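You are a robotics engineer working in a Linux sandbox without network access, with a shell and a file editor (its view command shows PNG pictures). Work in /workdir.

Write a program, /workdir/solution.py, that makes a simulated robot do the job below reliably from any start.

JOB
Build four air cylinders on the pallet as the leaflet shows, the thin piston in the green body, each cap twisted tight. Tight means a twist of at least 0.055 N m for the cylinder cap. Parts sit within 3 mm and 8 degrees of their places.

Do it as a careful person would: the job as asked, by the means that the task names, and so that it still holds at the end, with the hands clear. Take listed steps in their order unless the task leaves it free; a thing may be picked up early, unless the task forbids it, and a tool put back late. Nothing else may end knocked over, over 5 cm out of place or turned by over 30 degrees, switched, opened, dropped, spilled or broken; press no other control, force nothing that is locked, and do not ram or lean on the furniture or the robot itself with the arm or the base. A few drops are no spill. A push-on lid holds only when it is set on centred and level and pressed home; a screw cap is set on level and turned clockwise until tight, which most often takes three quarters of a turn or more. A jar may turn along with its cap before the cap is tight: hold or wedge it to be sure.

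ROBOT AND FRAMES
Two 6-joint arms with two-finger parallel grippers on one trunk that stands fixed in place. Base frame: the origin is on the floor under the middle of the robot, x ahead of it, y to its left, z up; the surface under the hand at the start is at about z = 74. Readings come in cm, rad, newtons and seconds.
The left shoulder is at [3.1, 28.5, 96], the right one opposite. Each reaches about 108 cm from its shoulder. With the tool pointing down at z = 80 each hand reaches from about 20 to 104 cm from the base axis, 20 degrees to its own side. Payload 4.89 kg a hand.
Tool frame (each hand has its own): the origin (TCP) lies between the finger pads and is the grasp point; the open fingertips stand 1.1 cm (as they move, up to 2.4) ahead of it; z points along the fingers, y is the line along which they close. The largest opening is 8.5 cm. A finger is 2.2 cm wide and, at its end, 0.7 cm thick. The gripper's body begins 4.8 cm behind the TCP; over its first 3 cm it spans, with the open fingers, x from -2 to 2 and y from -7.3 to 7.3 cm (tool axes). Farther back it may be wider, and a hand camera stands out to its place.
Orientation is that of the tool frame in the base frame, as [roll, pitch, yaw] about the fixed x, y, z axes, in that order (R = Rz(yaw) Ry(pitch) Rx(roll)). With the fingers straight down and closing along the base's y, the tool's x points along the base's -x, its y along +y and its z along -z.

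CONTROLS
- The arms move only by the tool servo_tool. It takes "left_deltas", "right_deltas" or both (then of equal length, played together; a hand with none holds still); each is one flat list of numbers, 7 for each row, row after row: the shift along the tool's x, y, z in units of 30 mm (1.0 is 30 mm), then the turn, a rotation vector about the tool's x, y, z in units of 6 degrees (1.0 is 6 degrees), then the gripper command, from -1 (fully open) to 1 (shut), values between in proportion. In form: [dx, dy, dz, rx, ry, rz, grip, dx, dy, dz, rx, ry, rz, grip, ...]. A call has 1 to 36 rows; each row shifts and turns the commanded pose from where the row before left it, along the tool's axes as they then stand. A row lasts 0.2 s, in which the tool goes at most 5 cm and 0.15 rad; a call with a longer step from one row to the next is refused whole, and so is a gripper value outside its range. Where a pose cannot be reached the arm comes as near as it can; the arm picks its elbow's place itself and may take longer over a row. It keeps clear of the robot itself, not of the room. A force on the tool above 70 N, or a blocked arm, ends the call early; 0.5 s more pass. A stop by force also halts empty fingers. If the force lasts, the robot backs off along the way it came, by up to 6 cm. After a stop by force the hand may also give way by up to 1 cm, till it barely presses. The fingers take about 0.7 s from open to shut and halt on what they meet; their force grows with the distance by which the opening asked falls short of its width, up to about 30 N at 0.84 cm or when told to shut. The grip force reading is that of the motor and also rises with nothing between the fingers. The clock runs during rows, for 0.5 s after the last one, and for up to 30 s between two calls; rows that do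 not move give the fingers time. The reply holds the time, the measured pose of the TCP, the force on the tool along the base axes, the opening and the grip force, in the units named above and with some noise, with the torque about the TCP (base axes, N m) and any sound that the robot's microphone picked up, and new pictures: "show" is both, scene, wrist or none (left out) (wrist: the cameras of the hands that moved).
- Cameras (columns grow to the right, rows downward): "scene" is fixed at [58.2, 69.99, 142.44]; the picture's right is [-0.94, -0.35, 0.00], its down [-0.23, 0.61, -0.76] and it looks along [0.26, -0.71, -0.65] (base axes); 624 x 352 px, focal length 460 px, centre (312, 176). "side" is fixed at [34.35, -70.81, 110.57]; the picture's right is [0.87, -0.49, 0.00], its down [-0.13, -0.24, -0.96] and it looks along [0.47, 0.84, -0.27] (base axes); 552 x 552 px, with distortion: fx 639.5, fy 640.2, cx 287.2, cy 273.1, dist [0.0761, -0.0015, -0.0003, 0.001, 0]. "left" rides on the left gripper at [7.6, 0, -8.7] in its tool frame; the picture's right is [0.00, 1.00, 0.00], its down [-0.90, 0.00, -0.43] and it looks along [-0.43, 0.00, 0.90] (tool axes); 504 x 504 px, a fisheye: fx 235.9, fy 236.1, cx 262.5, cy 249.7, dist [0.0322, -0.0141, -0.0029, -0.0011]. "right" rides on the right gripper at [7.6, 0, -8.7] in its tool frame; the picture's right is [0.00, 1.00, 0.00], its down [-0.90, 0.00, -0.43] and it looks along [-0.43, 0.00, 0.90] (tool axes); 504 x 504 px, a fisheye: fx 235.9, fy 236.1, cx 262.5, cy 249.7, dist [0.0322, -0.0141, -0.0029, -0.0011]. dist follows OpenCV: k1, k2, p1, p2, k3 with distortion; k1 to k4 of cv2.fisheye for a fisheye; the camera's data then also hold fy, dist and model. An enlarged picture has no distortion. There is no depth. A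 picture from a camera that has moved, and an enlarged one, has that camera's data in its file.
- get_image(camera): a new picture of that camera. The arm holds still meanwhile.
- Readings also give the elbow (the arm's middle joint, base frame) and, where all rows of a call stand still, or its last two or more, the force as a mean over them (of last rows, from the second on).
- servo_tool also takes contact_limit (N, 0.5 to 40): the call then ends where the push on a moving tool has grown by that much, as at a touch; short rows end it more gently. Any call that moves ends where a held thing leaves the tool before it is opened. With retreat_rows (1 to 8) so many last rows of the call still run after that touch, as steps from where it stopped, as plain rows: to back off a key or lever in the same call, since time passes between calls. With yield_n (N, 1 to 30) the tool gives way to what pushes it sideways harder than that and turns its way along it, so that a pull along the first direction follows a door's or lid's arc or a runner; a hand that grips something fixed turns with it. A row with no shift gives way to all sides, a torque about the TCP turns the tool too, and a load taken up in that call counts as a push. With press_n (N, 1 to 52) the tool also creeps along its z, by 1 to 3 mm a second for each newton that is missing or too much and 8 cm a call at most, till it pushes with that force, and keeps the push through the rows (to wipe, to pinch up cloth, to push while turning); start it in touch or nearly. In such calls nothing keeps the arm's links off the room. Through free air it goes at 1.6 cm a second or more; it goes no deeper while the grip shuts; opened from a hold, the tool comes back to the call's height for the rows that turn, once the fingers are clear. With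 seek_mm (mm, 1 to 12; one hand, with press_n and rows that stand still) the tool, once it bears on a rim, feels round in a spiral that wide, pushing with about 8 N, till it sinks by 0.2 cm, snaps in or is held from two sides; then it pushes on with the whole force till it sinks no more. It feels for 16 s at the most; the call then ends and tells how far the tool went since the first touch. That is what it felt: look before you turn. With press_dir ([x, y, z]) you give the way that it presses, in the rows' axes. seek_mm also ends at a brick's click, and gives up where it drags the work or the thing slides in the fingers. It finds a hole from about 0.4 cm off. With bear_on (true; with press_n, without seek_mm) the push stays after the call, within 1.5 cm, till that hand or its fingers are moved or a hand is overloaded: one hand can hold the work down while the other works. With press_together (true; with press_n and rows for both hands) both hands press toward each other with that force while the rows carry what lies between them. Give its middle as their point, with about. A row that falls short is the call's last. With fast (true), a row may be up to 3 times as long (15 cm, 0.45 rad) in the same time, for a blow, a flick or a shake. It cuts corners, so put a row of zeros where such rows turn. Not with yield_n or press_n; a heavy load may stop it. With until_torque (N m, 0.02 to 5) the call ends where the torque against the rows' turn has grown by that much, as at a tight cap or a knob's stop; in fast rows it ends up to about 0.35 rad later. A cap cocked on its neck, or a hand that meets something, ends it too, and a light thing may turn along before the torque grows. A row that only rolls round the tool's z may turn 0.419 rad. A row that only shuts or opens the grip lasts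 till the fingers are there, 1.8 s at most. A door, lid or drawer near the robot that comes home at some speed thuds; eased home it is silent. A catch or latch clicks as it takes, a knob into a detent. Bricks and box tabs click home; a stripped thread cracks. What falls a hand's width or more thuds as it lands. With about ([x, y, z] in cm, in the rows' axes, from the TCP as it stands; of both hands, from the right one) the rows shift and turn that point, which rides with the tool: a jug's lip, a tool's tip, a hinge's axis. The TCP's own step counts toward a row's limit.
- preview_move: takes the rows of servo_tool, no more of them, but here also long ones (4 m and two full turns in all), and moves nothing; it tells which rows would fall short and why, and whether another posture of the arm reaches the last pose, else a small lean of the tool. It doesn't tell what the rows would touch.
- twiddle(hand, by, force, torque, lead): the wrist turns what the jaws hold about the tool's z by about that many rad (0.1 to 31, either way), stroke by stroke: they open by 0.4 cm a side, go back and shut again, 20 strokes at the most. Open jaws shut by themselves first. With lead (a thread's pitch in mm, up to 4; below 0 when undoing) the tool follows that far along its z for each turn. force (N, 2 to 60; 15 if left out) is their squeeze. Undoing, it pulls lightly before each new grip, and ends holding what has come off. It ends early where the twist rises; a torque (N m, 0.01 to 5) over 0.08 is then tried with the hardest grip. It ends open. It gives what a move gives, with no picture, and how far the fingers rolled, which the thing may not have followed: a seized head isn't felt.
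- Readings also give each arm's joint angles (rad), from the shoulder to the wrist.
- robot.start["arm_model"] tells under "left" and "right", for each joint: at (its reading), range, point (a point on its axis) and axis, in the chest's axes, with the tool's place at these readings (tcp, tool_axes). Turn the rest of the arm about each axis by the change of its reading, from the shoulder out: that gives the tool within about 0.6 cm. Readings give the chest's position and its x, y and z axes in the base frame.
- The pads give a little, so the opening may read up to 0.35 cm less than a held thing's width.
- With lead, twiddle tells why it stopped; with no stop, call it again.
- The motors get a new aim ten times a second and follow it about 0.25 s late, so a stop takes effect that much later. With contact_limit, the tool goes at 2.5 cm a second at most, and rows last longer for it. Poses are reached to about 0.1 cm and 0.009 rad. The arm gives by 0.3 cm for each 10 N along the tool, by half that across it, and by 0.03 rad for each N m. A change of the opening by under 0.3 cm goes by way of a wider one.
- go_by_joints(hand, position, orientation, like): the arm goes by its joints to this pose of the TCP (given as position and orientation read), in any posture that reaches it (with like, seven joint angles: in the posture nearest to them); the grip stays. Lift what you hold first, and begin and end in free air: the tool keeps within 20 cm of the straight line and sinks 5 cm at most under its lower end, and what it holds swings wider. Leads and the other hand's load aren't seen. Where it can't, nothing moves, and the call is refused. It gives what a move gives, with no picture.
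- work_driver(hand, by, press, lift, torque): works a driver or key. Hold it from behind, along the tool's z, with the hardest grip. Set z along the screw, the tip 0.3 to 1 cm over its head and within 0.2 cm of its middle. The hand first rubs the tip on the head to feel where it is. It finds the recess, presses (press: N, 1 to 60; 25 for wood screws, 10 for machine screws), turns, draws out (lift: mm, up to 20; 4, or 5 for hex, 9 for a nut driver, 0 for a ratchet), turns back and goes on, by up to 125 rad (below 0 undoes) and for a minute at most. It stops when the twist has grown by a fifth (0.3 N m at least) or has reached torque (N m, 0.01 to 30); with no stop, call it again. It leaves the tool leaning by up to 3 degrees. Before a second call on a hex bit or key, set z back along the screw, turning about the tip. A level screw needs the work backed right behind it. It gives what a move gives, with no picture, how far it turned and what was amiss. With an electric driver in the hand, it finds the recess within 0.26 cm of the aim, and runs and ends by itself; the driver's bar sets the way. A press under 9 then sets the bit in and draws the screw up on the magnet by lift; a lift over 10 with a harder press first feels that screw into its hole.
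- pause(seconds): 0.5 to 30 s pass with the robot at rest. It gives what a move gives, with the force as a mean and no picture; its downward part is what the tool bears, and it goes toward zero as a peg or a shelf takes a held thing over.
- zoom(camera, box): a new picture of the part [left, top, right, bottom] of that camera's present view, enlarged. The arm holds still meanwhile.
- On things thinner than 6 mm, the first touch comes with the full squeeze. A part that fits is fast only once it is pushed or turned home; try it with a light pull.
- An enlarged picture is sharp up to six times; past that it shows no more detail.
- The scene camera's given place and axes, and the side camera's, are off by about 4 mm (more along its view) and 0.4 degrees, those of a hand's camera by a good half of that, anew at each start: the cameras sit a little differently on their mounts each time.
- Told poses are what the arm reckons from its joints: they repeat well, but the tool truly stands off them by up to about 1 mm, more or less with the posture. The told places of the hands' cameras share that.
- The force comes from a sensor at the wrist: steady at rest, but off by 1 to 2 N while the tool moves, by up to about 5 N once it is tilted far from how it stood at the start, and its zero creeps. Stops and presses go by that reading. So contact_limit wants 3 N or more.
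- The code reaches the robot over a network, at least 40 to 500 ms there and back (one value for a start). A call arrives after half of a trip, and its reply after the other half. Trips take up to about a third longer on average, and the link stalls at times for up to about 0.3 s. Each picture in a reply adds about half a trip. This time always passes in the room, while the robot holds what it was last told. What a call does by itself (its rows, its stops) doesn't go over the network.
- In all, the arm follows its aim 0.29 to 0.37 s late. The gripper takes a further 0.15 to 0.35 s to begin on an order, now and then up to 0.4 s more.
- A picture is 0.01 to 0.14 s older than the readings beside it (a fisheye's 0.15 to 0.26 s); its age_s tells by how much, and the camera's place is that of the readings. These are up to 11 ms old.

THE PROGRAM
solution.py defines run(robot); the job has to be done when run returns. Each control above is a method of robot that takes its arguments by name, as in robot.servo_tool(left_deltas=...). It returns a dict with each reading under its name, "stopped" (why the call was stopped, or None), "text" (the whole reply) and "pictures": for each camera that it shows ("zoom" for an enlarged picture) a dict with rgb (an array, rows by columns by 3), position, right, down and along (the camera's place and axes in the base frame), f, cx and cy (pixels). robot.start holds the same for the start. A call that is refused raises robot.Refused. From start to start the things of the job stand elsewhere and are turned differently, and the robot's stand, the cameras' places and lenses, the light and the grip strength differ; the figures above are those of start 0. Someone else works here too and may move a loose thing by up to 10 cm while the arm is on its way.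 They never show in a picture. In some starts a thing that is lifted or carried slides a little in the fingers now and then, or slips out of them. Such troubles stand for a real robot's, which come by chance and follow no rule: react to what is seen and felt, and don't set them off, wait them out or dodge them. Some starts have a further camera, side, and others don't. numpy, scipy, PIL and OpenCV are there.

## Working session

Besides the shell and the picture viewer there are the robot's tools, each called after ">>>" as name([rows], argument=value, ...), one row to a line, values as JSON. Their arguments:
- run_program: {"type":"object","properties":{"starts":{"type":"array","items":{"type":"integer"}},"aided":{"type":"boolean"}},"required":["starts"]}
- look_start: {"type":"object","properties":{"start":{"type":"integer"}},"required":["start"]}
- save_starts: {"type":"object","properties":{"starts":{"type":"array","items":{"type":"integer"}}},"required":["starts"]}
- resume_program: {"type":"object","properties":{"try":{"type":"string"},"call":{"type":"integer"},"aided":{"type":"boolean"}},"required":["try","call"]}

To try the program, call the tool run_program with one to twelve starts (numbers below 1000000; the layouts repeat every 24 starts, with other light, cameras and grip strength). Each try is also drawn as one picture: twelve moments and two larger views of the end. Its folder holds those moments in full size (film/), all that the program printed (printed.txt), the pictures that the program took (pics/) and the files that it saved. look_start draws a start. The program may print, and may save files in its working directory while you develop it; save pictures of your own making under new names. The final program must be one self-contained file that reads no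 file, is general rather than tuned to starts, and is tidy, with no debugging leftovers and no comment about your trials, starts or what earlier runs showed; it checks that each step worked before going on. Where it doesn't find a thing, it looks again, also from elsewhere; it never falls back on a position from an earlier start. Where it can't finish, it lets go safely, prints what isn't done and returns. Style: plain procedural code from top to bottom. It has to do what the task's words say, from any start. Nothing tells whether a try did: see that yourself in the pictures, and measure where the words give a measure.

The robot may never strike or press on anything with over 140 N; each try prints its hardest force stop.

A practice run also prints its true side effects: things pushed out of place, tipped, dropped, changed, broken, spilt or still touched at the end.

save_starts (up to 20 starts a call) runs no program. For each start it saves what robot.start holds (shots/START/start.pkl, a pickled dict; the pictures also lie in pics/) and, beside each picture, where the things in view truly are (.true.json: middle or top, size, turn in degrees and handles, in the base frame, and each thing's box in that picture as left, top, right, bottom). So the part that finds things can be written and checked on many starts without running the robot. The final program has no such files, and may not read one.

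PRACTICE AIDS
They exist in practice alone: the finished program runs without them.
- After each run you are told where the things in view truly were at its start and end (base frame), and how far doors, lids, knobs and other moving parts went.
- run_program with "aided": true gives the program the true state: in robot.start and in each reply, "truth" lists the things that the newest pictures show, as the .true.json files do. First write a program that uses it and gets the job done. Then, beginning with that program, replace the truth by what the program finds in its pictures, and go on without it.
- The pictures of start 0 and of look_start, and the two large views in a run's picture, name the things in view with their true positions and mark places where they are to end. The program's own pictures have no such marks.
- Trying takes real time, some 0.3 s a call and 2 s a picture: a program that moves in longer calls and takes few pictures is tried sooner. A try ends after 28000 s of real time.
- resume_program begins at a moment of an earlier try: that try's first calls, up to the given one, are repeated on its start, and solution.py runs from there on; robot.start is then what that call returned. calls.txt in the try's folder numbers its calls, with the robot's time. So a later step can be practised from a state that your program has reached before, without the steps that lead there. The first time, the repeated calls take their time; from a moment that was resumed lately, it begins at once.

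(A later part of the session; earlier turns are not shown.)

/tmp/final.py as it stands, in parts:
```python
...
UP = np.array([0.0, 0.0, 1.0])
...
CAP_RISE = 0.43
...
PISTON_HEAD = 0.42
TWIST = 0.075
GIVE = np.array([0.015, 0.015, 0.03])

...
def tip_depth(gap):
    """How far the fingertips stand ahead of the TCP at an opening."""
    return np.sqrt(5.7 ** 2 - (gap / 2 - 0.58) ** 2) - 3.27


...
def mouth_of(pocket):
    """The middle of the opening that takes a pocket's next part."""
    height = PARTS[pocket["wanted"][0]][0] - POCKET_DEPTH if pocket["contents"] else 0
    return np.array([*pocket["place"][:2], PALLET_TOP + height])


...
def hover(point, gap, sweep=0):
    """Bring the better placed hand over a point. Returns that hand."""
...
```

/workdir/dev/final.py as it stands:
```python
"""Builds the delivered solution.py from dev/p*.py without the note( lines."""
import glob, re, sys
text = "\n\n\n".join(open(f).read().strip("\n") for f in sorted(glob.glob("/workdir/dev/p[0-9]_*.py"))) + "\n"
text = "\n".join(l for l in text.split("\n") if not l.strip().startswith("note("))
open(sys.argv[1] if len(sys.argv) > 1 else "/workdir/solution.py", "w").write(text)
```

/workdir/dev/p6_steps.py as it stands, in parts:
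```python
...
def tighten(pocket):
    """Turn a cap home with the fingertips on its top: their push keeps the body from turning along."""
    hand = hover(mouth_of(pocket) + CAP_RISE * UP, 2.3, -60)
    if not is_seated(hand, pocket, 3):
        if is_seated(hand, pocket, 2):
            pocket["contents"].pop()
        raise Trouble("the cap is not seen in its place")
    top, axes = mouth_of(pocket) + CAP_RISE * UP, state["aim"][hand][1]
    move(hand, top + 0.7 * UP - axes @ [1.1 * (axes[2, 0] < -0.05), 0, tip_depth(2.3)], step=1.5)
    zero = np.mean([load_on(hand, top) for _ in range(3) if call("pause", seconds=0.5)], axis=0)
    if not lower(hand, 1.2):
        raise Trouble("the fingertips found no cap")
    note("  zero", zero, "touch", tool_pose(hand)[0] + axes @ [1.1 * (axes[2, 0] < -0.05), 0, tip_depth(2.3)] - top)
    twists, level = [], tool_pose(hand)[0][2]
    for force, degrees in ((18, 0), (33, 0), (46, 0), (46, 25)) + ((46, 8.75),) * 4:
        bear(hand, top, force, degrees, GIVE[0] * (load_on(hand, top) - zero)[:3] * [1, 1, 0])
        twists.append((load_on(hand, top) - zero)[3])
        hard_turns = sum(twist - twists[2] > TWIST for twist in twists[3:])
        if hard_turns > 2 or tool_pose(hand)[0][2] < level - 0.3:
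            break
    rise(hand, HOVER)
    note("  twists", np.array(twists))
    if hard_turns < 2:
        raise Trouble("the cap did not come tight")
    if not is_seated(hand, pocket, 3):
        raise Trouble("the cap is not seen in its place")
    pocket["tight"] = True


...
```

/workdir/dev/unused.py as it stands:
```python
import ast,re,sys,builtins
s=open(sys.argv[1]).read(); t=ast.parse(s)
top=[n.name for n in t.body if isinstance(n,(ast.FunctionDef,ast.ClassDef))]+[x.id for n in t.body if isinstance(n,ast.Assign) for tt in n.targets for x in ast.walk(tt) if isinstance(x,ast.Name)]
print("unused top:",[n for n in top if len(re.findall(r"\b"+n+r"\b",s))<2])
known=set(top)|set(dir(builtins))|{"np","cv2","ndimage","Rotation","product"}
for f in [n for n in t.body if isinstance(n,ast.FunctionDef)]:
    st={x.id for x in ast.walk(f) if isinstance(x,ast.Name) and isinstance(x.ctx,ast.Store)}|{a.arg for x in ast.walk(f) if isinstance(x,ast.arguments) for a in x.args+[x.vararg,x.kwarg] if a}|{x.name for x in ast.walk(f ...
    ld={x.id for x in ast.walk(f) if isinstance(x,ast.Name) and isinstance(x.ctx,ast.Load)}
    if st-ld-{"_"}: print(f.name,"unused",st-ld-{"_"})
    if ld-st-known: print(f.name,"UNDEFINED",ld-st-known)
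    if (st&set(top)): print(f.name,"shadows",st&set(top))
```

```bash
cd /workdir && cp -r dev dev_bak5 2>/dev/null; python3 - <<'E'
import re
p='dev/p6_steps.py'
s=open(p).read()
s=s.replace("hand = hover(mouth_of(pocket) + CAP_RISE * UP, 2.3, -60)","hand = hover(mouth_of(pocket) + CAP_RISE * UP, PRESS_GAP, -60)")
s=s.replace("0, tip_depth(2.3)]","0, tip_depth(PRESS_GAP)]")
open(p,'w').write(s)
p='dev/p0_head.py'
s=open(p).read()
s=s.replace("TWIST = 0.075\n","PRESS_GAP = 1.1\nTWIST = 0.075\n")
open(p,'w').write(s)
E
python3 dev/final.py && awk 'length>120' solution.py; python3 dev/unused.py solution.py; wc solution.py; cat dev/p6_steps.py
```

```text
unused top: ['run']
finger_model unused {'eye'}
body_edges unused {'eye'}
spring_edges unused {'kind'}
cap_edges unused {'kind', 'eye'}
part_model unused {'view'}
top_model unused {'view'}
outline_model unused {'view'}
pocket_model unused {'view', 'eye'}
pallet_model unused {'view', 'eye'}
 1487  9783 72999 solution.py
def overview(ys):
    """Pictures of the table from above, two from each of these places along it."""
    views = []
    for y in ys:
        hand = "left" if y > 0 else "right"
        use(hand)
        set_gap(hand, 8.5)
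        axes = tool_axes(0, 5)
        travel(hand, np.array([76, y, 114]) - axes @ CAMERA_PLACE, axes)
        views += [look(hand, np.array([x, y, TABLE]), 15) for x in (70, 93)]
    note("overview", ys, [save(v, "tile") and 0 for v in views][0])
    return views


def locate_pallet(views):
    """Find the pallet and so its pockets; its label tells at first which way round it stands. Returns whether found."""
    plan = plan_view(views, PALLET_TOP)
    position, axes, share = find_pallet(plan)
    note("pallet", position, "%.2f" % share)
    if share < 0.45:
        return False
    if not state["pallet"]:
        label = [*LABEL[:2], 0] + grid(0.1, 0.5, 2.3, 0)
        contrasts = [contrast_at(plan, position + label @ (axes @ turned(a)).T) for a in (0, np.pi)]
        if max(contrasts) < 2 * min(contrasts):
            return False
        axes = axes @ turned(np.pi * np.argmax(contrasts))
    state["pallet"] = (position, axes)
    for pocket in state["pockets"]:
        pocket["place"] = position + axes @ [*pocket["seat"], 0]
    return True


def missing(kind):
    """How many parts of a kind are still needed beyond those whose places are known."""
    needed = sum(p["wanted"][len(p["contents"]):].count(kind) for p in state["pockets"])
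    return needed - sum(p["kind"] == kind for p in state["parts"])


def find_fallen(views, kind, place):
    """The part of a kind that close views show near a place, unless it is a known one or has dropped into its place.

    Among the things of the next workplace, some of which look alike, it has to be seen more surely.
    """
    rests = np.array([*place[:2], PALLET_TOP - 1.2]) + grid(0.25, 3.25, 3.25, 2.25) * [1, 1, 1.62]
    foot, axes, share = fit_fallen([without_known(view, kind) for view in views], kind, rests)
    home = any(kind in p["wanted"][:len(p["contents"]) + 1] and np.linalg.norm((foot - p["place"])[:2]) < 0.35
               and foot[2] < mouth_of(p)[2] - 0.2 for p in state["pockets"])
    strange = state["mapped"] and np.hypot(*(state["fixed"][:, :2] - foot[:2]).T).min() < 1.5
    note("EXAMINE", kind, place.round(1), (foot + PARTS[kind][0] / 2 * axes[:, 2]).round(2), axes[:, 2].round(2), "%.2f" % share, "home" * home, "strange" * int(strange))
    if home or share < (0.42 if kind == "spring" else 0.55) + 0.17 * strange:
        return None
    return {"kind": kind, "foot": foot, "axes": axes}


def examine(kind, place):
    """Look from several sides for a part that lies near a place in any way, and add it to the known ones."""
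    views = []
    for hand, pose in viewpoints(place):
        use(hand)
        set_gap(hand, 2.3)
        travel(hand, *pose)
        views.append(look(hand, place + UP, 6.5))
    note("", [save({**v, "kind": kind, "place": place}, "stray") and 0 for v in views] and "", end="")
    part = find_fallen(views, kind, place) if views else None
    if part:
        state["parts"].append(part)
    return part


def has_dropped_in(pocket):
    """If a part of the kind that a pocket needs next is missing, look whether it has dropped into its place there."""
    layer = len(pocket["contents"])
    if layer == 4 or not missing(pocket["wanted"][layer]):
        return False
    if is_seated(hover(mouth_of(pocket), 8.5), pocket, layer):
        pocket["contents"].append(pocket["wanted"][layer])
    return len(pocket["contents"]) > layer


def map_obstacles(views):
    """Take all that is no part as an obstacle, for good once every part has been found."""
    if not state["mapped"]:
        state["fixed"] = np.vstack([state["leaflets"], find_others(views)])
        state["mapped"] = not any(map(missing, PARTS))


def survey(near=None):
    """Find the pallet, the parts still needed and the obstacles; look again from elsewhere for what is missing.

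    near: where something went wrong. Every part that has moved since the last survey is then looked at closely.
    """
    views, known, located = [], state["parts"], False
    for ys in ((38, 14, -10, -32), (-42, -21, 6, 26, 46)):
        views += overview(ys)
        if not locate_pallet(views):
            continue
        state["leaflets"], state["parts"], located = find_leaflets(views), [], True
        for kind in filter(missing, PARTS):
            same = [p for p in known if p["kind"] == kind and p["axes"][2, 2] > 0.99]
            found = [p for p in find_parts(views, kind) if near is None or parts_at(p["foot"], same, 0)]
            state["parts"] += found[:missing(kind)]
        map_obstacles(views)
        note("parts", " ".join("%s(%.0f,%.0f)" % (p["kind"][:4], *p["foot"][:2]) for p in state["parts"]))
        for pocket in state["pockets"]:
            if near is not None and np.linalg.norm((pocket["place"] - near)[:2]) < 12:
                has_dropped_in(pocket)
        for kind in filter(missing, PARTS):
            for place in likely_places(views, kind, state["pallet"][0] if near is None else near)[:missing(kind) + 4]:
                if examine(kind, place) and not missing(kind):
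                    break
            map_obstacles(views)
        if not any(map(missing, PARTS)):
            break
    if not located:
        raise Trouble("the pallet was not found")


def forget(part):
    state["parts"] = [p for p in state["parts"] if p is not part]


def grasp(hand, part, width, tolerance):
    """Shut the fingers on a part and lift it."""
    position, axes = tool_pose(hand)
    gap = set_gap(hand, max(width - 1.0, 0))
    note("  gap", gap, width, reading(hand, "gripper_force"))
    if abs(gap - width) > tolerance:
        raise Trouble(f"the fingers missed the {part['kind']}")
    state["held"] = {"kind": part["kind"], "gap": gap, "foot": axes.T @ (part["foot"] - position) * [1, 0, 1],
                     "axes": axes.T @ part["axes"]}
    move(hand, position + HOVER * UP, step=1.2)


def see_standing(hand, kind, foot, reach):
    """Measure the foot of a part that stands within reach of where it was."""
    height, radius, _ = PARTS[kind]
    view = look(hand, foot + 0.7 * height * UP, radius + reach + 0.9)
    place, _, share = fit_part([view], kind, foot, np.eye(3), reach, (1, 1, 0.1, 1e-4, 1e-4))
    note("  see", kind, place, "%.2f" % share, save(view, "pick") and "")
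    if share < LEAST_SHARE[family(kind)]:
        raise Trouble(f"the {kind} is not where it was")
    return np.array([*place[:2], foot[2] if foot[2] > TABLE + 0.3 else TABLE])


def pick(hand, part, yaw, tilt):
    """Take a part that stands upright."""
    kind, foot = part["kind"], part["foot"]
    height, radius, _ = PARTS[kind]
    width = GRIPS[family(kind)][0]
    lift = grip_height(kind) * UP
    set_gap(hand, 2 * radius + 1.2)
    travel(hand, *tip_pose(foot + lift + HOVER * UP, yaw, tilt, width))
    forget(part)
    for reach, above in ((1.0, height - lift[2] + 1.0), (0.2, 0.0)):
        foot = see_standing(hand, kind, foot, reach)
        aim, goal = state["aim"][hand], tip_pose(foot + lift + above * UP, yaw, tilt, width)
        if follow(hand, line(aim, goal, 0.5 if above else 0.3), contact_limit=4):
            note("  touch", tool_pose(hand)[0] - goal[0], reading(hand, "ft_force"))
            if np.linalg.norm(tool_pose(hand)[0] - goal[0]) > 0.2:
                raise Trouble(f"the hand touched something on its way to the {kind}")
    grasp(hand, {"kind": kind, "foot": foot, "axes": np.eye(3)}, width, 0.25)


def held_foot(hand):
    position, axes = tool_pose(hand)
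    return position + axes @ state["held"]["foot"]


def see_held(hand, view):
    """Measure how the part sits in the fingers, and hide it in the picture."""
    held = state["held"]
    height, radius, _ = PARTS[held["kind"]]
    position, axes = tool_pose(hand)
    foot, upright, share = fit_part([view], held["kind"], held_foot(hand), axes @ held["axes"], 0.2,
                                    (0.15, 0.1, 0.15, 0.03, 0.03))
    note("  held", foot - held_foot(hand), np.degrees(upright[:2, 2]).round(1), "%.2f" % share, "gap", view["gap"], end="")
    if share < LEAST_SHARE[family(held["kind"])] or upright[2, 2] < np.cos(0.055):
        raise Trouble(f"the {held['kind']} does not sit right in the fingers")
    held.update(foot=axes.T @ (foot - position), axes=axes.T @ upright)
    top = 0.45 if "piston" in held["kind"] else height
    outline = foot + np.vstack([ring("", radius + 0.06, z)[1] for z in (-0.03, top)]) @ upright.T
    cv2.fillConvexPoly(view["hidden"], cv2.convexHull(np.rint(project(view, outline)).astype(np.int32)), 255)


def see_mouth(view, pocket, reach):
    """Measure the middle of the opening that takes a pocket's next part."""
    mouth, spread = mouth_of(pocket), (1, 1, 0.05, 1e-4, 1e-4)
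    if pocket["contents"]:
        height = PARTS[pocket["wanted"][0]][0] * UP
        place, _, share = fit_part([view], pocket["wanted"][0], mouth - height, np.eye(3), reach, spread)
        place = place + height
    else:
        place, _ = best_shift(view, pocket_model, mouth, np.eye(3), grid(0.04, reach, reach, 0), 0.04)
        place, _, share = fit_model([view], pocket_model, place, np.eye(3), [*spread, 1e-4])
    note("  mouth", place - mouth, "%.2f" % share)
    if share < 0.4:
        raise Trouble("the pocket is not where it was")
    pocket["place"] = np.array([*place[:2], PALLET_TOP])
    return place


def bring_over(hand, point):
    """Bring the foot of the held part down to a point, each time by the same way, so that the arm's error repeats."""
    goal, axes = state["aim"][hand][0] + point - held_foot(hand), state["aim"][hand][1]
    way = np.array([[-0.3, -0.3, 0.5]] * 2 + [[0, 0, 0.5]] * 2 + [[0, 0, 0.25], [0, 0, 0]])
    for gain in (1.0, 0.6, 0.6):
        poses = line(state["aim"][hand], (goal + 0.5 * UP, axes), 0.8) + [(goal + shift, axes) for shift in way]
        if follow(hand, poses, settle=0):
            raise Trouble("the hand was stopped over the pocket")
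        miss = held_foot(hand) - point
        note("  miss", miss, end="")
        if np.linalg.norm(miss[:2]) < 0.03:
            break
        goal = goal - gain * miss


def let_go(hand):
    set_gap(hand, float(reading(hand, "finger_gap")) + 1.0)
    state["held"] = None
    rise(hand, HOVER)


def sink(hand, mouth, least, most):
    """Lower the held part into an opening; if it meets the rim, push, then feel round. Returns whether it went in."""
    bring_over(hand, mouth + 0.15 * UP)
    lower(hand, most + 0.15)
    note("\n  sunk", held_foot(hand) - mouth, reading(hand, "ft_force"))
    for push in ({"press_n": 4}, {"press_n": 7, "seek_mm": 3}):
        if mouth[2] - held_foot(hand)[2] < least:
            follow(hand, [state["aim"][hand]], settle=3, press_dir=downward(hand), **push)
            note("  sought", push, held_foot(hand) - mouth, reading(hand, "ft_force"), extra(state["now"]))
    return mouth[2] - held_foot(hand)[2] > least


def is_seated(hand, pocket, layer):
    """Look whether the part of a layer sits in its place in a pocket, and the body under it in its own."""
    body, kind = pocket["wanted"][0], pocket["wanted"][layer]
    view = look(hand, pocket["place"] + (PARTS[body][0] - POCKET_DEPTH) * UP, 3.2)
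    note("", save(view, "done") and "", end="")
    outermost, foot = (kind, foot_in(pocket, layer)) if kind == "cap" else (body, foot_in(pocket, 0))
    place, axes, share = fit_part([view], outermost, foot, np.eye(3), 0.6, (1, 1, 0.5, 0.05, 0.05))
    note("  seated", place - foot, np.degrees(axes[:2, 2]).round(1), "%.2f" % share)
    if share < 0.45 or axes[2, 2] < np.cos(0.05) or not -0.35 < place[2] - foot[2] < 0.27:
        return False
    pocket["place"] = np.array([*place[:2], PALLET_TOP])
    if kind == body:
        return True
    if kind == "cap":
        top = project(view, place + ring("", 1.4, PARTS[kind][0])[1])
        return np.median(sample(channel(view, "yellow"), top) / (sample(channel(view, "grey"), top) + 1)) > 0.25
    foot = place + foot_in(pocket, layer) - foot_in(pocket, 0)
    spins = np.arange(16) * np.pi / 8 if kind == "spring" else [0]
    score = max(best_shift(view, top_model(kind), foot, turned(a), grid(0.04, 0.3, 0.3, 0), 0.04)[1] for a in spins)
    note("  top %.2f" % score)
    return score > 0.38


def insert(hand, pocket, yaw, tilt):
    """Put the held part into a pocket or into the body there."""
    kind = state["held"]["kind"]
    least, most = {"body": (POCKET_DEPTH - 0.2, POCKET_DEPTH + 0.3), "cap": (CAP_SKIRT - 0.2, CAP_SKIRT + 0.3)}.get(
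        family(kind), (0.4, grip_height(kind) + 0.2))
    axes = tool_axes(yaw, tilt)
    travel(hand, mouth_of(pocket) + HOVER * UP - axes @ state["held"]["foot"], axes)
    for attempt in range(4):
        view = look(hand, (mouth_of(pocket) + held_foot(hand)) / 2 + 0.5 * UP, 3.2 if attempt else 4.2)
        note("", save(view, "ins") and "", end="")
        see_held(hand, view)
        mouth = see_mouth(view, pocket, 0.25 if attempt else 0.9)
        if attempt and sink(hand, mouth, least, most):
            break
        move(hand, state["aim"][hand][0] + mouth + (2.2 if kind == "cap" else 0.8) * UP - held_foot(hand), step=1.0)
    else:
        raise Trouble(f"the {kind} would not go in")
    if kind == "cap":
        bear(hand, mouth_of(pocket), 6)
        bear(hand, mouth_of(pocket), 6, 25)
    elif family(kind) != "body":
        rise(hand, 0.1)
    let_go(hand)
    if not is_seated(hand, pocket, len(pocket["contents"])):
        raise Trouble(f"the {kind} is not seen in its place")
    pocket["contents"].append(kind)


def set_down(hand, spot, yaw, tilt):
    """Lower the held part until it touches the table, and let it go. Returns where its foot then was."""
    axes = tool_axes(yaw, tilt)
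    travel(hand, spot + 7 * UP - axes @ state["held"]["foot"], axes)
    if not lower(hand, 4.5, 0.4):
        lower(hand, 3.5)
    foot = held_foot(hand)
    note("  set down", foot, reading(hand, "finger_gap"))
    let_go(hand)
    return np.array([*foot[:2], TABLE])


def stand_up(part):
    """Turn a fallen part over in the fingers and set it on the table. Returns it as it then lies."""
    kind = part["kind"]
    least, hand, grip, setting = plan_righting(part)
    if least < LEAST_ROOM:
        raise Trouble(f"the fallen {kind} cannot be reached")
    position, axes, width, opening = grip
    note("RIGHT", kind, middle_of(part).round(1), "room %.1f" % least, hand, yaw_and_tilt(axes).round(0), "width %.2f %.2f" % (width, opening), setting, "t", state["now"]["time"])
    state["failed"].append((position, axes[:, 1]))
    use(hand)
    set_gap(hand, opening)
    travel(hand, position + HOVER * UP, axes)
    forget(part)
    lower(hand, HOVER, 0.25)
    if tool_pose(hand)[0][2] > position[2] + 0.7:
        raise Trouble(f"the hand touched something on its way to the {kind}")
    grasp(hand, part, width - 0.3, 0.7)
    state["failed"].pop()
    part = examine(kind, set_down(hand, *setting))
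    if part is None:
        raise Trouble(f"the {kind} is not where it was set down")
    return part


def drag(part):
    """Draw a body that is too far off to be gripped nearer. Returns it as it then stands."""
    kind = part["kind"]
    least, hand, gap, (position, axes), shift = plan_drag(part)
    note("DRAG", kind, part["foot"].round(1), "room %.1f" % least, hand, "gap %.1f" % gap, axes[:, 2], axes[:, 0], shift, "t", state["now"]["time"])
    if least < LEAST_ROOM:
        raise Trouble(f"the {kind} cannot be reached")
    state["failed"].append((position, axes[:, 1]))
    use(hand)
    set_gap(hand, gap)
    travel(hand, position + HOVER * UP, axes)
    forget(part)
    foot = see_standing(hand, kind, part["foot"], 1.0)
    position = position + foot - part["foot"]
    move(hand, position + 0.7 * UP, step=0.7)
    if not lower(hand, 1.6) or tool_pose(hand)[0][2] > position[2] + 0.35:
        note("  drag no touch", tool_pose(hand)[0] - position, reading(hand, "ft_force"))
        raise Trouble(f"the fingertip did not come down on the {kind}")
    note("  drag touch", tool_pose(hand)[0] - position, reading(hand, "ft_force"))
    aim = state["aim"][hand]
    follow(hand, line(aim, (aim[0] + shift, aim[1]), 0.4), press_n=4, press_dir=downward(hand))
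    note("  dragged", tool_pose(hand)[0] - position, reading(hand, "ft_force"), extra(state["now"]))
    rise(hand, HOVER)
    part = examine(kind, foot + shift)
    if part is None:
        raise Trouble(f"the {kind} did not come along")
    return part


def load_on(hand, point):
    """The force on the tool (N), and last the torque on it about the upright through a point (N m)."""
    force, lever = reading(hand, "ft_force"), (tool_pose(hand)[0] - point) / 100
    return np.append(force, (reading(hand, "ft_torque") + np.cross(lever, force))[2])


def bear(hand, middle, force, degrees=0, ease=0):
    """Press straight down, shifted by ease, and turn clockwise about the upright through middle."""
    aim, axes = state["aim"][hand]
    turns = [turned(-a) for a in np.linspace(0, np.radians(degrees), max(int(degrees / 2.5), 4) + 1)[1:]]
    poses = [(middle + turn @ (aim + ease - middle), turn @ axes) for turn in turns]
    follow(hand, poses, settle=0, press_n=force, press_dir=downward(hand))
    note("  bear", force, degrees, tool_pose(hand)[0].round(2), load_on(hand, middle), reading(hand, "finger_gap"), state["now"]["stopped"] or "")


def tighten(pocket):
    """Turn a cap home with the fingertips on its top: their push keeps the body from turning along."""
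    hand = hover(mouth_of(pocket) + CAP_RISE * UP, PRESS_GAP, -60)
    if not is_seated(hand, pocket, 3):
        if is_seated(hand, pocket, 2):
            pocket["contents"].pop()
        raise Trouble("the cap is not seen in its place")
    top, axes = mouth_of(pocket) + CAP_RISE * UP, state["aim"][hand][1]
    move(hand, top + 0.7 * UP - axes @ [1.1 * (axes[2, 0] < -0.05), 0, tip_depth(PRESS_GAP)], step=1.5)
    zero = np.mean([load_on(hand, top) for _ in range(3) if call("pause", seconds=0.5)], axis=0)
    if not lower(hand, 1.2):
        raise Trouble("the fingertips found no cap")
    note("  zero", zero, "touch", tool_pose(hand)[0] + axes @ [1.1 * (axes[2, 0] < -0.05), 0, tip_depth(PRESS_GAP)] - top)
    twists, level = [], tool_pose(hand)[0][2]
    for force, degrees in ((18, 0), (33, 0), (46, 0), (46, 25)) + ((46, 8.75),) * 4:
        bear(hand, top, force, degrees, GIVE[0] * (load_on(hand, top) - zero)[:3] * [1, 1, 0])
        twists.append((load_on(hand, top) - zero)[3])
        hard_turns = sum(twist - twists[2] > TWIST for twist in twists[3:])
        if hard_turns > 2 or tool_pose(hand)[0][2] < level - 0.3:
            break
    rise(hand, HOVER)
    note("  twists", np.array(twists))
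    if hard_turns < 2:
        raise Trouble("the cap did not come tight")
    if not is_seated(hand, pocket, 3):
        raise Trouble("the cap is not seen in its place")
    pocket["tight"] = True


def choose_part(kind):
    """The part of a kind to take next: one that can be had, and first of all one that lies in the way on the pallet."""
    parts = [p for p in state["parts"] if p["kind"] == kind]
    if not parts:
        raise Trouble(f"no {kind} was found")
    parts.sort(key=lambda p: (failures_at(middle_of(p)) > 4, not on_pallet(p["foot"], 0), -p["foot"][1]))
    return next((p for p in parts if plan_carry(kind, p["foot"], free_spot(), 40)[0] >= LEAST_ROOM), parts[0])


def add_part(pocket, kind):
    """Fetch a part and put it in, by way of the table where it has fallen over or no one hand serves both places."""
    part = choose_part(kind)
    for _ in range(5):
        if part["axes"][2, 2] < 0.99:
            part = stand_up(part)
            continue
        plan, spot = plan_carry(kind, part["foot"], mouth_of(pocket), 22.5), None
        if plan[0] < 0.8:
            detour = plan_carry(kind, part["foot"], free_spot(), 40)
            if min(detour[0], plan_carry(kind, free_spot(), mouth_of(pocket), 22.5)[0]) > plan[0] + 0.3:
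                plan, spot = detour, free_spot()
        least, hand, tilt, yaw, end_yaw = plan
        note("ADD", kind, part["foot"][:2].round(1), "->", mouth_of(pocket)[:2].round(1), "room %.1f" % least, hand, "tilt", tilt, "yaws", yaw, end_yaw, "via", spot, "t", state["now"]["time"])
        if least < LEAST_ROOM:
            if family(kind) != "body" or part["foot"][0] < state["pallet"][0][0]:
                raise Trouble(f"the {kind} cannot be reached")
            part = drag(part)
            continue
        use(hand)
        pick(hand, part, yaw, tilt)
        if spot is None:
            return insert(hand, pocket, end_yaw, tilt)
        part = {"kind": kind, "foot": set_down(hand, spot, end_yaw, tilt), "axes": np.eye(3)}
        state["parts"].append(part)
    raise Trouble(f"the {kind} cannot be brought to its pocket")


def build(pocket, layer):
    """Add a layer's part to a cylinder that is ready for it, and tighten it if it is the cap."""
    if len(pocket["contents"]) == layer and not has_dropped_in(pocket):
        add_part(pocket, pocket["wanted"][layer])
    if layer == 3 and len(pocket["contents"]) == 4:
        tighten(pocket)


def recover():
    """After a failed step: go up, and set what the hand still holds on the table."""
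    hand, held = state["hand"], state["held"]
    if not held or abs(reading(hand, "finger_gap") - held["gap"]) > 0.3:
        state["held"] = None
        set_gap(hand, max(float(reading(hand, "finger_gap")), 5.2))
    rise(hand, max(0, CARRY_HEIGHT - 2 - tool_pose(hand)[0][2]))
    if state["held"]:
        spot, tilt = free_spot(), yaw_and_tilt(state["aim"][hand][1])[1]
        set_down(hand, spot, best_yaw(hand, spot + UP, tilt, 5.2)[1], tilt)


def persist(step, *arguments):
    """Do a step; after trouble look at the whole table anew and try it again. Returns whether it was done."""
    for _ in range(8):
        try:
            if state["trouble"] is not None:
                recover()
                survey(state["trouble"])
                state["trouble"] = None
            step(*arguments)
            return True
        except (Trouble, state["robot"].Refused) as trouble:
            print(f"Trouble: {trouble}.")
            note("", snap("trouble"), "t", state["now"]["time"], tool_pose(state["hand"])[0])
            state["trouble"] = tool_pose(state["hand"])[0] if state["trouble"] is None else state["trouble"]
    return False
```

```bash
cd /workdir && cat dev/p7_run.py dev/p3_motion.py; cat dev/e25.py
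```

```text
def prepare():
    """Calibrate both hand cameras, each before another background if need be, and survey the table."""
    for hand in SIDES:
        use(hand)
        for y in (20, 12, 28):
            travel(hand, np.array([60, y * SIDES[hand], 102.0]), tool_axes(0, 0))
            if calibrate(hand):
                break
        else:
            print(f"The {hand} camera could not be calibrated; its given place is used.")
    survey()


def withdraw():
    """Let go of anything still held and take the hand out of the way."""
    try:
        if state["trouble"] is not None:
            recover()
        park(state["hand"])
    except (Trouble, state["robot"].Refused) as trouble:
        print(f"Not done: clearing the hands, as {trouble}.")


def report():
    for number, pocket in enumerate(state["pockets"], 1):
        left = pocket["wanted"][len(pocket["contents"]):] + ("tightening",) * (not pocket["tight"])
        print(f"Cylinder {number} ({pocket['wanted'][0]}): " + (f"not done: {', '.join(left)}." if left else "done."))


def run(robot):
    begin(robot)
    if persist(prepare):
        for layer, pocket in product(range(4), sorted(state["pockets"], key=lambda p: -p["place"][1])):
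            persist(build, pocket, layer)
    note("", snap("end"))
    withdraw()
    report()


class Trouble(Exception):
    """A step did not go as it should."""


def call(control, **arguments):
    """Use a control that moves or waits, and keep its readings."""
    state["now"] = getattr(state["robot"], control)(**arguments)
    return state["now"]


def reading(hand, name):
    return np.array(state["now"][f"{hand}_{name}"], float)


def tool_pose(hand):
    return reading(hand, "position"), Rotation.from_euler("xyz", reading(hand, "orientation")).as_matrix()


def tool_axes(yaw, tilt):
    """Fingers down with the camera toward the robot, then leant away from the camera and turned (degrees)."""
    return Rotation.from_euler("yz", [-tilt, yaw], degrees=True).as_matrix() @ np.diag([-1.0, 1.0, -1.0])


def yaw_and_tilt(axes):
    return np.degrees([np.arctan2(-axes[0, 1], axes[1, 1]), np.arctan2(-axes[2, 0], -axes[2, 2])])


def follow(hand, poses, settle=1, **options):
    """Send the tool through poses, one row each. Returns why it stopped early, or None."""
    rows = []
    position, axes = state["aim"][hand]
    for goal, goal_axes in poses + poses[-1:] * settle:
        turn = Rotation.from_matrix(axes.T @ goal_axes).as_rotvec(degrees=True)
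        rows.append([*(axes.T @ (goal - position) / 3), *(turn / 6), state["grip"][hand]])
        position, axes = goal, goal_axes
    for first in range(0, len(rows), 36):
        deltas = np.ravel(rows[first:first + 36]).tolist()
        reply = call("servo_tool", show="none", **{f"{hand}_deltas": deltas}, **options)
        stopped = reply["stopped"] or ("out of reach" if "out of reach" in reply["text"] else None)
        if stopped:
            break
    if stopped or "press_n" in options:
        position, axes = tool_pose(hand)
    if "press_n" in options:
        position = position - axes @ (GIVE * (axes.T @ reading(hand, "ft_force")))
    state["aim"][hand] = (position, axes)
    return stopped


def line(start, goal, step=4.0, turn=0.13):
    """Poses along the straight way between two poses."""
    rotation = Rotation.from_matrix(start[1].T @ goal[1]).as_rotvec()
    count = int(np.ceil(max(1, np.linalg.norm(goal[0] - start[0]) / step, np.linalg.norm(rotation) / turn)))
    return [(start[0] + t * (goal[0] - start[0]), start[1] @ Rotation.from_rotvec(t * rotation).as_matrix())
            for t in np.arange(1, count + 1) / count]


def glide(hand, poses, **options):
    """Follow poses through free air and check the arrival. The tracked aim is drawn toward the measured pose."""
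    stopped = follow(hand, poses, **options)
    (goal, goal_axes), (stands, axes) = poses[-1], tool_pose(hand)
    off = Rotation.from_matrix(goal_axes.T @ axes).as_rotvec()
    if stopped or np.linalg.norm(stands - goal) > 0.6 or np.linalg.norm(off) > 0.04:
        state["aim"][hand] = (stands, axes)
        note("glide failed", hand, stopped, goal, stands, off, extra(state["now"]))
        raise Trouble(f"the {hand} hand did not arrive ({stopped or 'off its aim'})")
    state["aim"][hand] = (goal + 0.4 * (stands - goal), goal_axes @ Rotation.from_rotvec(0.4 * off).as_matrix())


def move(hand, position, axes=None, step=4.0):
    aim = state["aim"][hand]
    glide(hand, line(aim, (position, aim[1] if axes is None else axes), step))


def rise(hand, by):
    """Go straight up, and go on where the call ends because the fingers leave what they touched."""
    goal = (tool_pose(hand)[0] + by * UP, state["aim"][hand][1])
    for _ in range(3):
        stopped = follow(hand, line(state["aim"][hand], goal, 1.0))
        if not stopped and np.linalg.norm(tool_pose(hand)[0] - goal[0]) < 0.3:
            break
        state["aim"][hand] = tool_pose(hand)


def lower(hand, by, step=0.15, limit=4):
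    """Go slowly straight down. Returns whether something was touched on the way."""
    position, axes = state["aim"][hand]
    return bool(follow(hand, line((position, axes), (position - by * UP, axes), step), contact_limit=limit))


def downward(hand):
    """The way in the tool's axes along which a press pushes straight down, allowing for how the arm gives."""
    return unit(GIVE * -state["aim"][hand][1][2]).tolist()


def set_gap(hand, gap):
    grip = float(np.clip(1 - 2 * gap / 8.5, -1, 1))
    if grip != state["grip"][hand]:
        state["grip"][hand] = grip
        follow(hand, [state["aim"][hand]], settle=3)
    return float(reading(hand, "finger_gap"))


def look(hand, point, radius):
    """An enlarged picture from a hand's camera of all that lies within radius of a point."""
    position, axes = tool_pose(hand)
    place, mount = state["mount"][hand]
    eye, camera = position + axes @ place, axes @ mount
    lens = state["lens"][hand]
    q = (point - eye) @ camera
    angle = np.arctan2(np.hypot(q[0], q[1]), q[2])
    bent = angle * np.polyval([*lens["dist"][::-1], 1], angle ** 2)
    half = np.clip(lens["f"] * np.arcsin(min(0.9, radius / np.linalg.norm(q))), 32, 200)
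    middle = np.clip(lens["f"] * bent * unit(q[:2]) + [lens["cx"], lens["cy"]], half, 503 - half)
    box = np.rint([*(middle - half), *(middle + half)]).astype(int).tolist()
    picture = state["robot"].zoom(camera=hand, box=box)["pictures"]["zoom"]
    view = {"rgb": picture["rgb"].astype(np.float32), "eye": eye, "axes": camera, "f": picture["f"],
            "centre": np.array([picture["cx"], picture["cy"]]), "gap": float(reading(hand, "finger_gap"))}
    view["hidden"] = finger_mask(view, position, axes, view["gap"])
    return view


def calibrate(hand):
    """Find how the hand's camera sits on its mount from the edges of the finger pads."""
    views = []
    for gap, radius in ((5, 3.85), (2, 2.45)):
        set_gap(hand, gap)
        position, axes = tool_pose(hand)
        view = look(hand, position, radius)
        del view["hidden"]
        views.append({**view, "eye": axes.T @ (view["eye"] - position), "axes": axes.T @ view["axes"]})
    place, mount, found = mount_from_fingers(views)
    note("calib", hand, place - CAMERA_PLACE, found)
    if found > 0.6:
        state["mount"][hand] = (place, mount)
    return found > 0.6


def begin(robot):
    state.update(robot=robot, now=robot.start, aim={}, grip={}, mount={}, lens={}, held=None, hand=None, trouble=None,
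                 parts=[], pallet=None, fixed=np.zeros((0, 4)), mapped=False, failed=[],
                 pockets=[{"seat": seat, "wanted": wanted, "contents": [], "tight": False} for seat, wanted in POCKETS])
    for hand in SIDES:
        state["aim"][hand] = tool_pose(hand)
        state["grip"][hand] = -1.0
        state["mount"][hand] = (CAMERA_PLACE, CAMERA_AXES)
        state["lens"][hand] = robot.get_image(camera=hand)["pictures"][hand]


GAP=[2.3]
def tighten(pocket):
    """Turn a cap home with the fingertips on its top: their push keeps the body from turning along."""
    hand = hover(mouth_of(pocket) + CAP_RISE * UP, GAP[0], -60)
    if not is_seated(hand, pocket, 3):
        if is_seated(hand, pocket, 2):
            pocket["contents"].pop()
        raise Trouble("the cap is not seen in its place")
    top, axes = mouth_of(pocket) + CAP_RISE * UP, state["aim"][hand][1]
    move(hand, top + 0.7 * UP - axes @ [1.1 * (axes[2, 0] < -0.05), 0, tip_depth(GAP[0])], step=1.5)
    zero = np.mean([load_on(hand, top) for _ in range(3) if call("pause", seconds=0.5)], axis=0)
    if not lower(hand, 1.2):
        raise Trouble("the fingertips found no cap")
    note("  zero", zero, "touch", tool_pose(hand)[0] + axes @ [1.1 * (axes[2, 0] < -0.05), 0, tip_depth(GAP[0])] - top)
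    twists, level = [], tool_pose(hand)[0][2]
    for force, degrees in ((18, 0), (33, 0), (46, 0), (46, 25)) + ((46, 8.75),) * 4:
        bear(hand, top, force, degrees, GIVE[0] * (load_on(hand, top) - zero)[:3] * [1, 1, 0])
        twists.append((load_on(hand, top) - zero)[3])
        hard_turns = sum(twist - twists[2] > TWIST for twist in twists[3:])
        if hard_turns > 2 or tool_pose(hand)[0][2] < level - 0.3:
            break
    rise(hand, HOVER)
    note("  twists", np.array(twists))
    if hard_turns < 2:
        raise Trouble("the cap did not come tight")
    if not is_seated(hand, pocket, 3):
        raise Trouble("the cap is not seen in its place")
    pocket["tight"] = True



def run(robot):
    restore(robot, "039_start228", "120_done.pkl")
    for rep in range(12):
      for pocket in sorted(state["pockets"], key=lambda p: p["place"][1])[:2]:
        for g in (1.5, 1.1, 2.3):
            GAP[0] = g; note("GAP", g, pocket["place"].round(0))
            try: tighten(pocket)
            except Trouble as t: note("Trouble", t)
```

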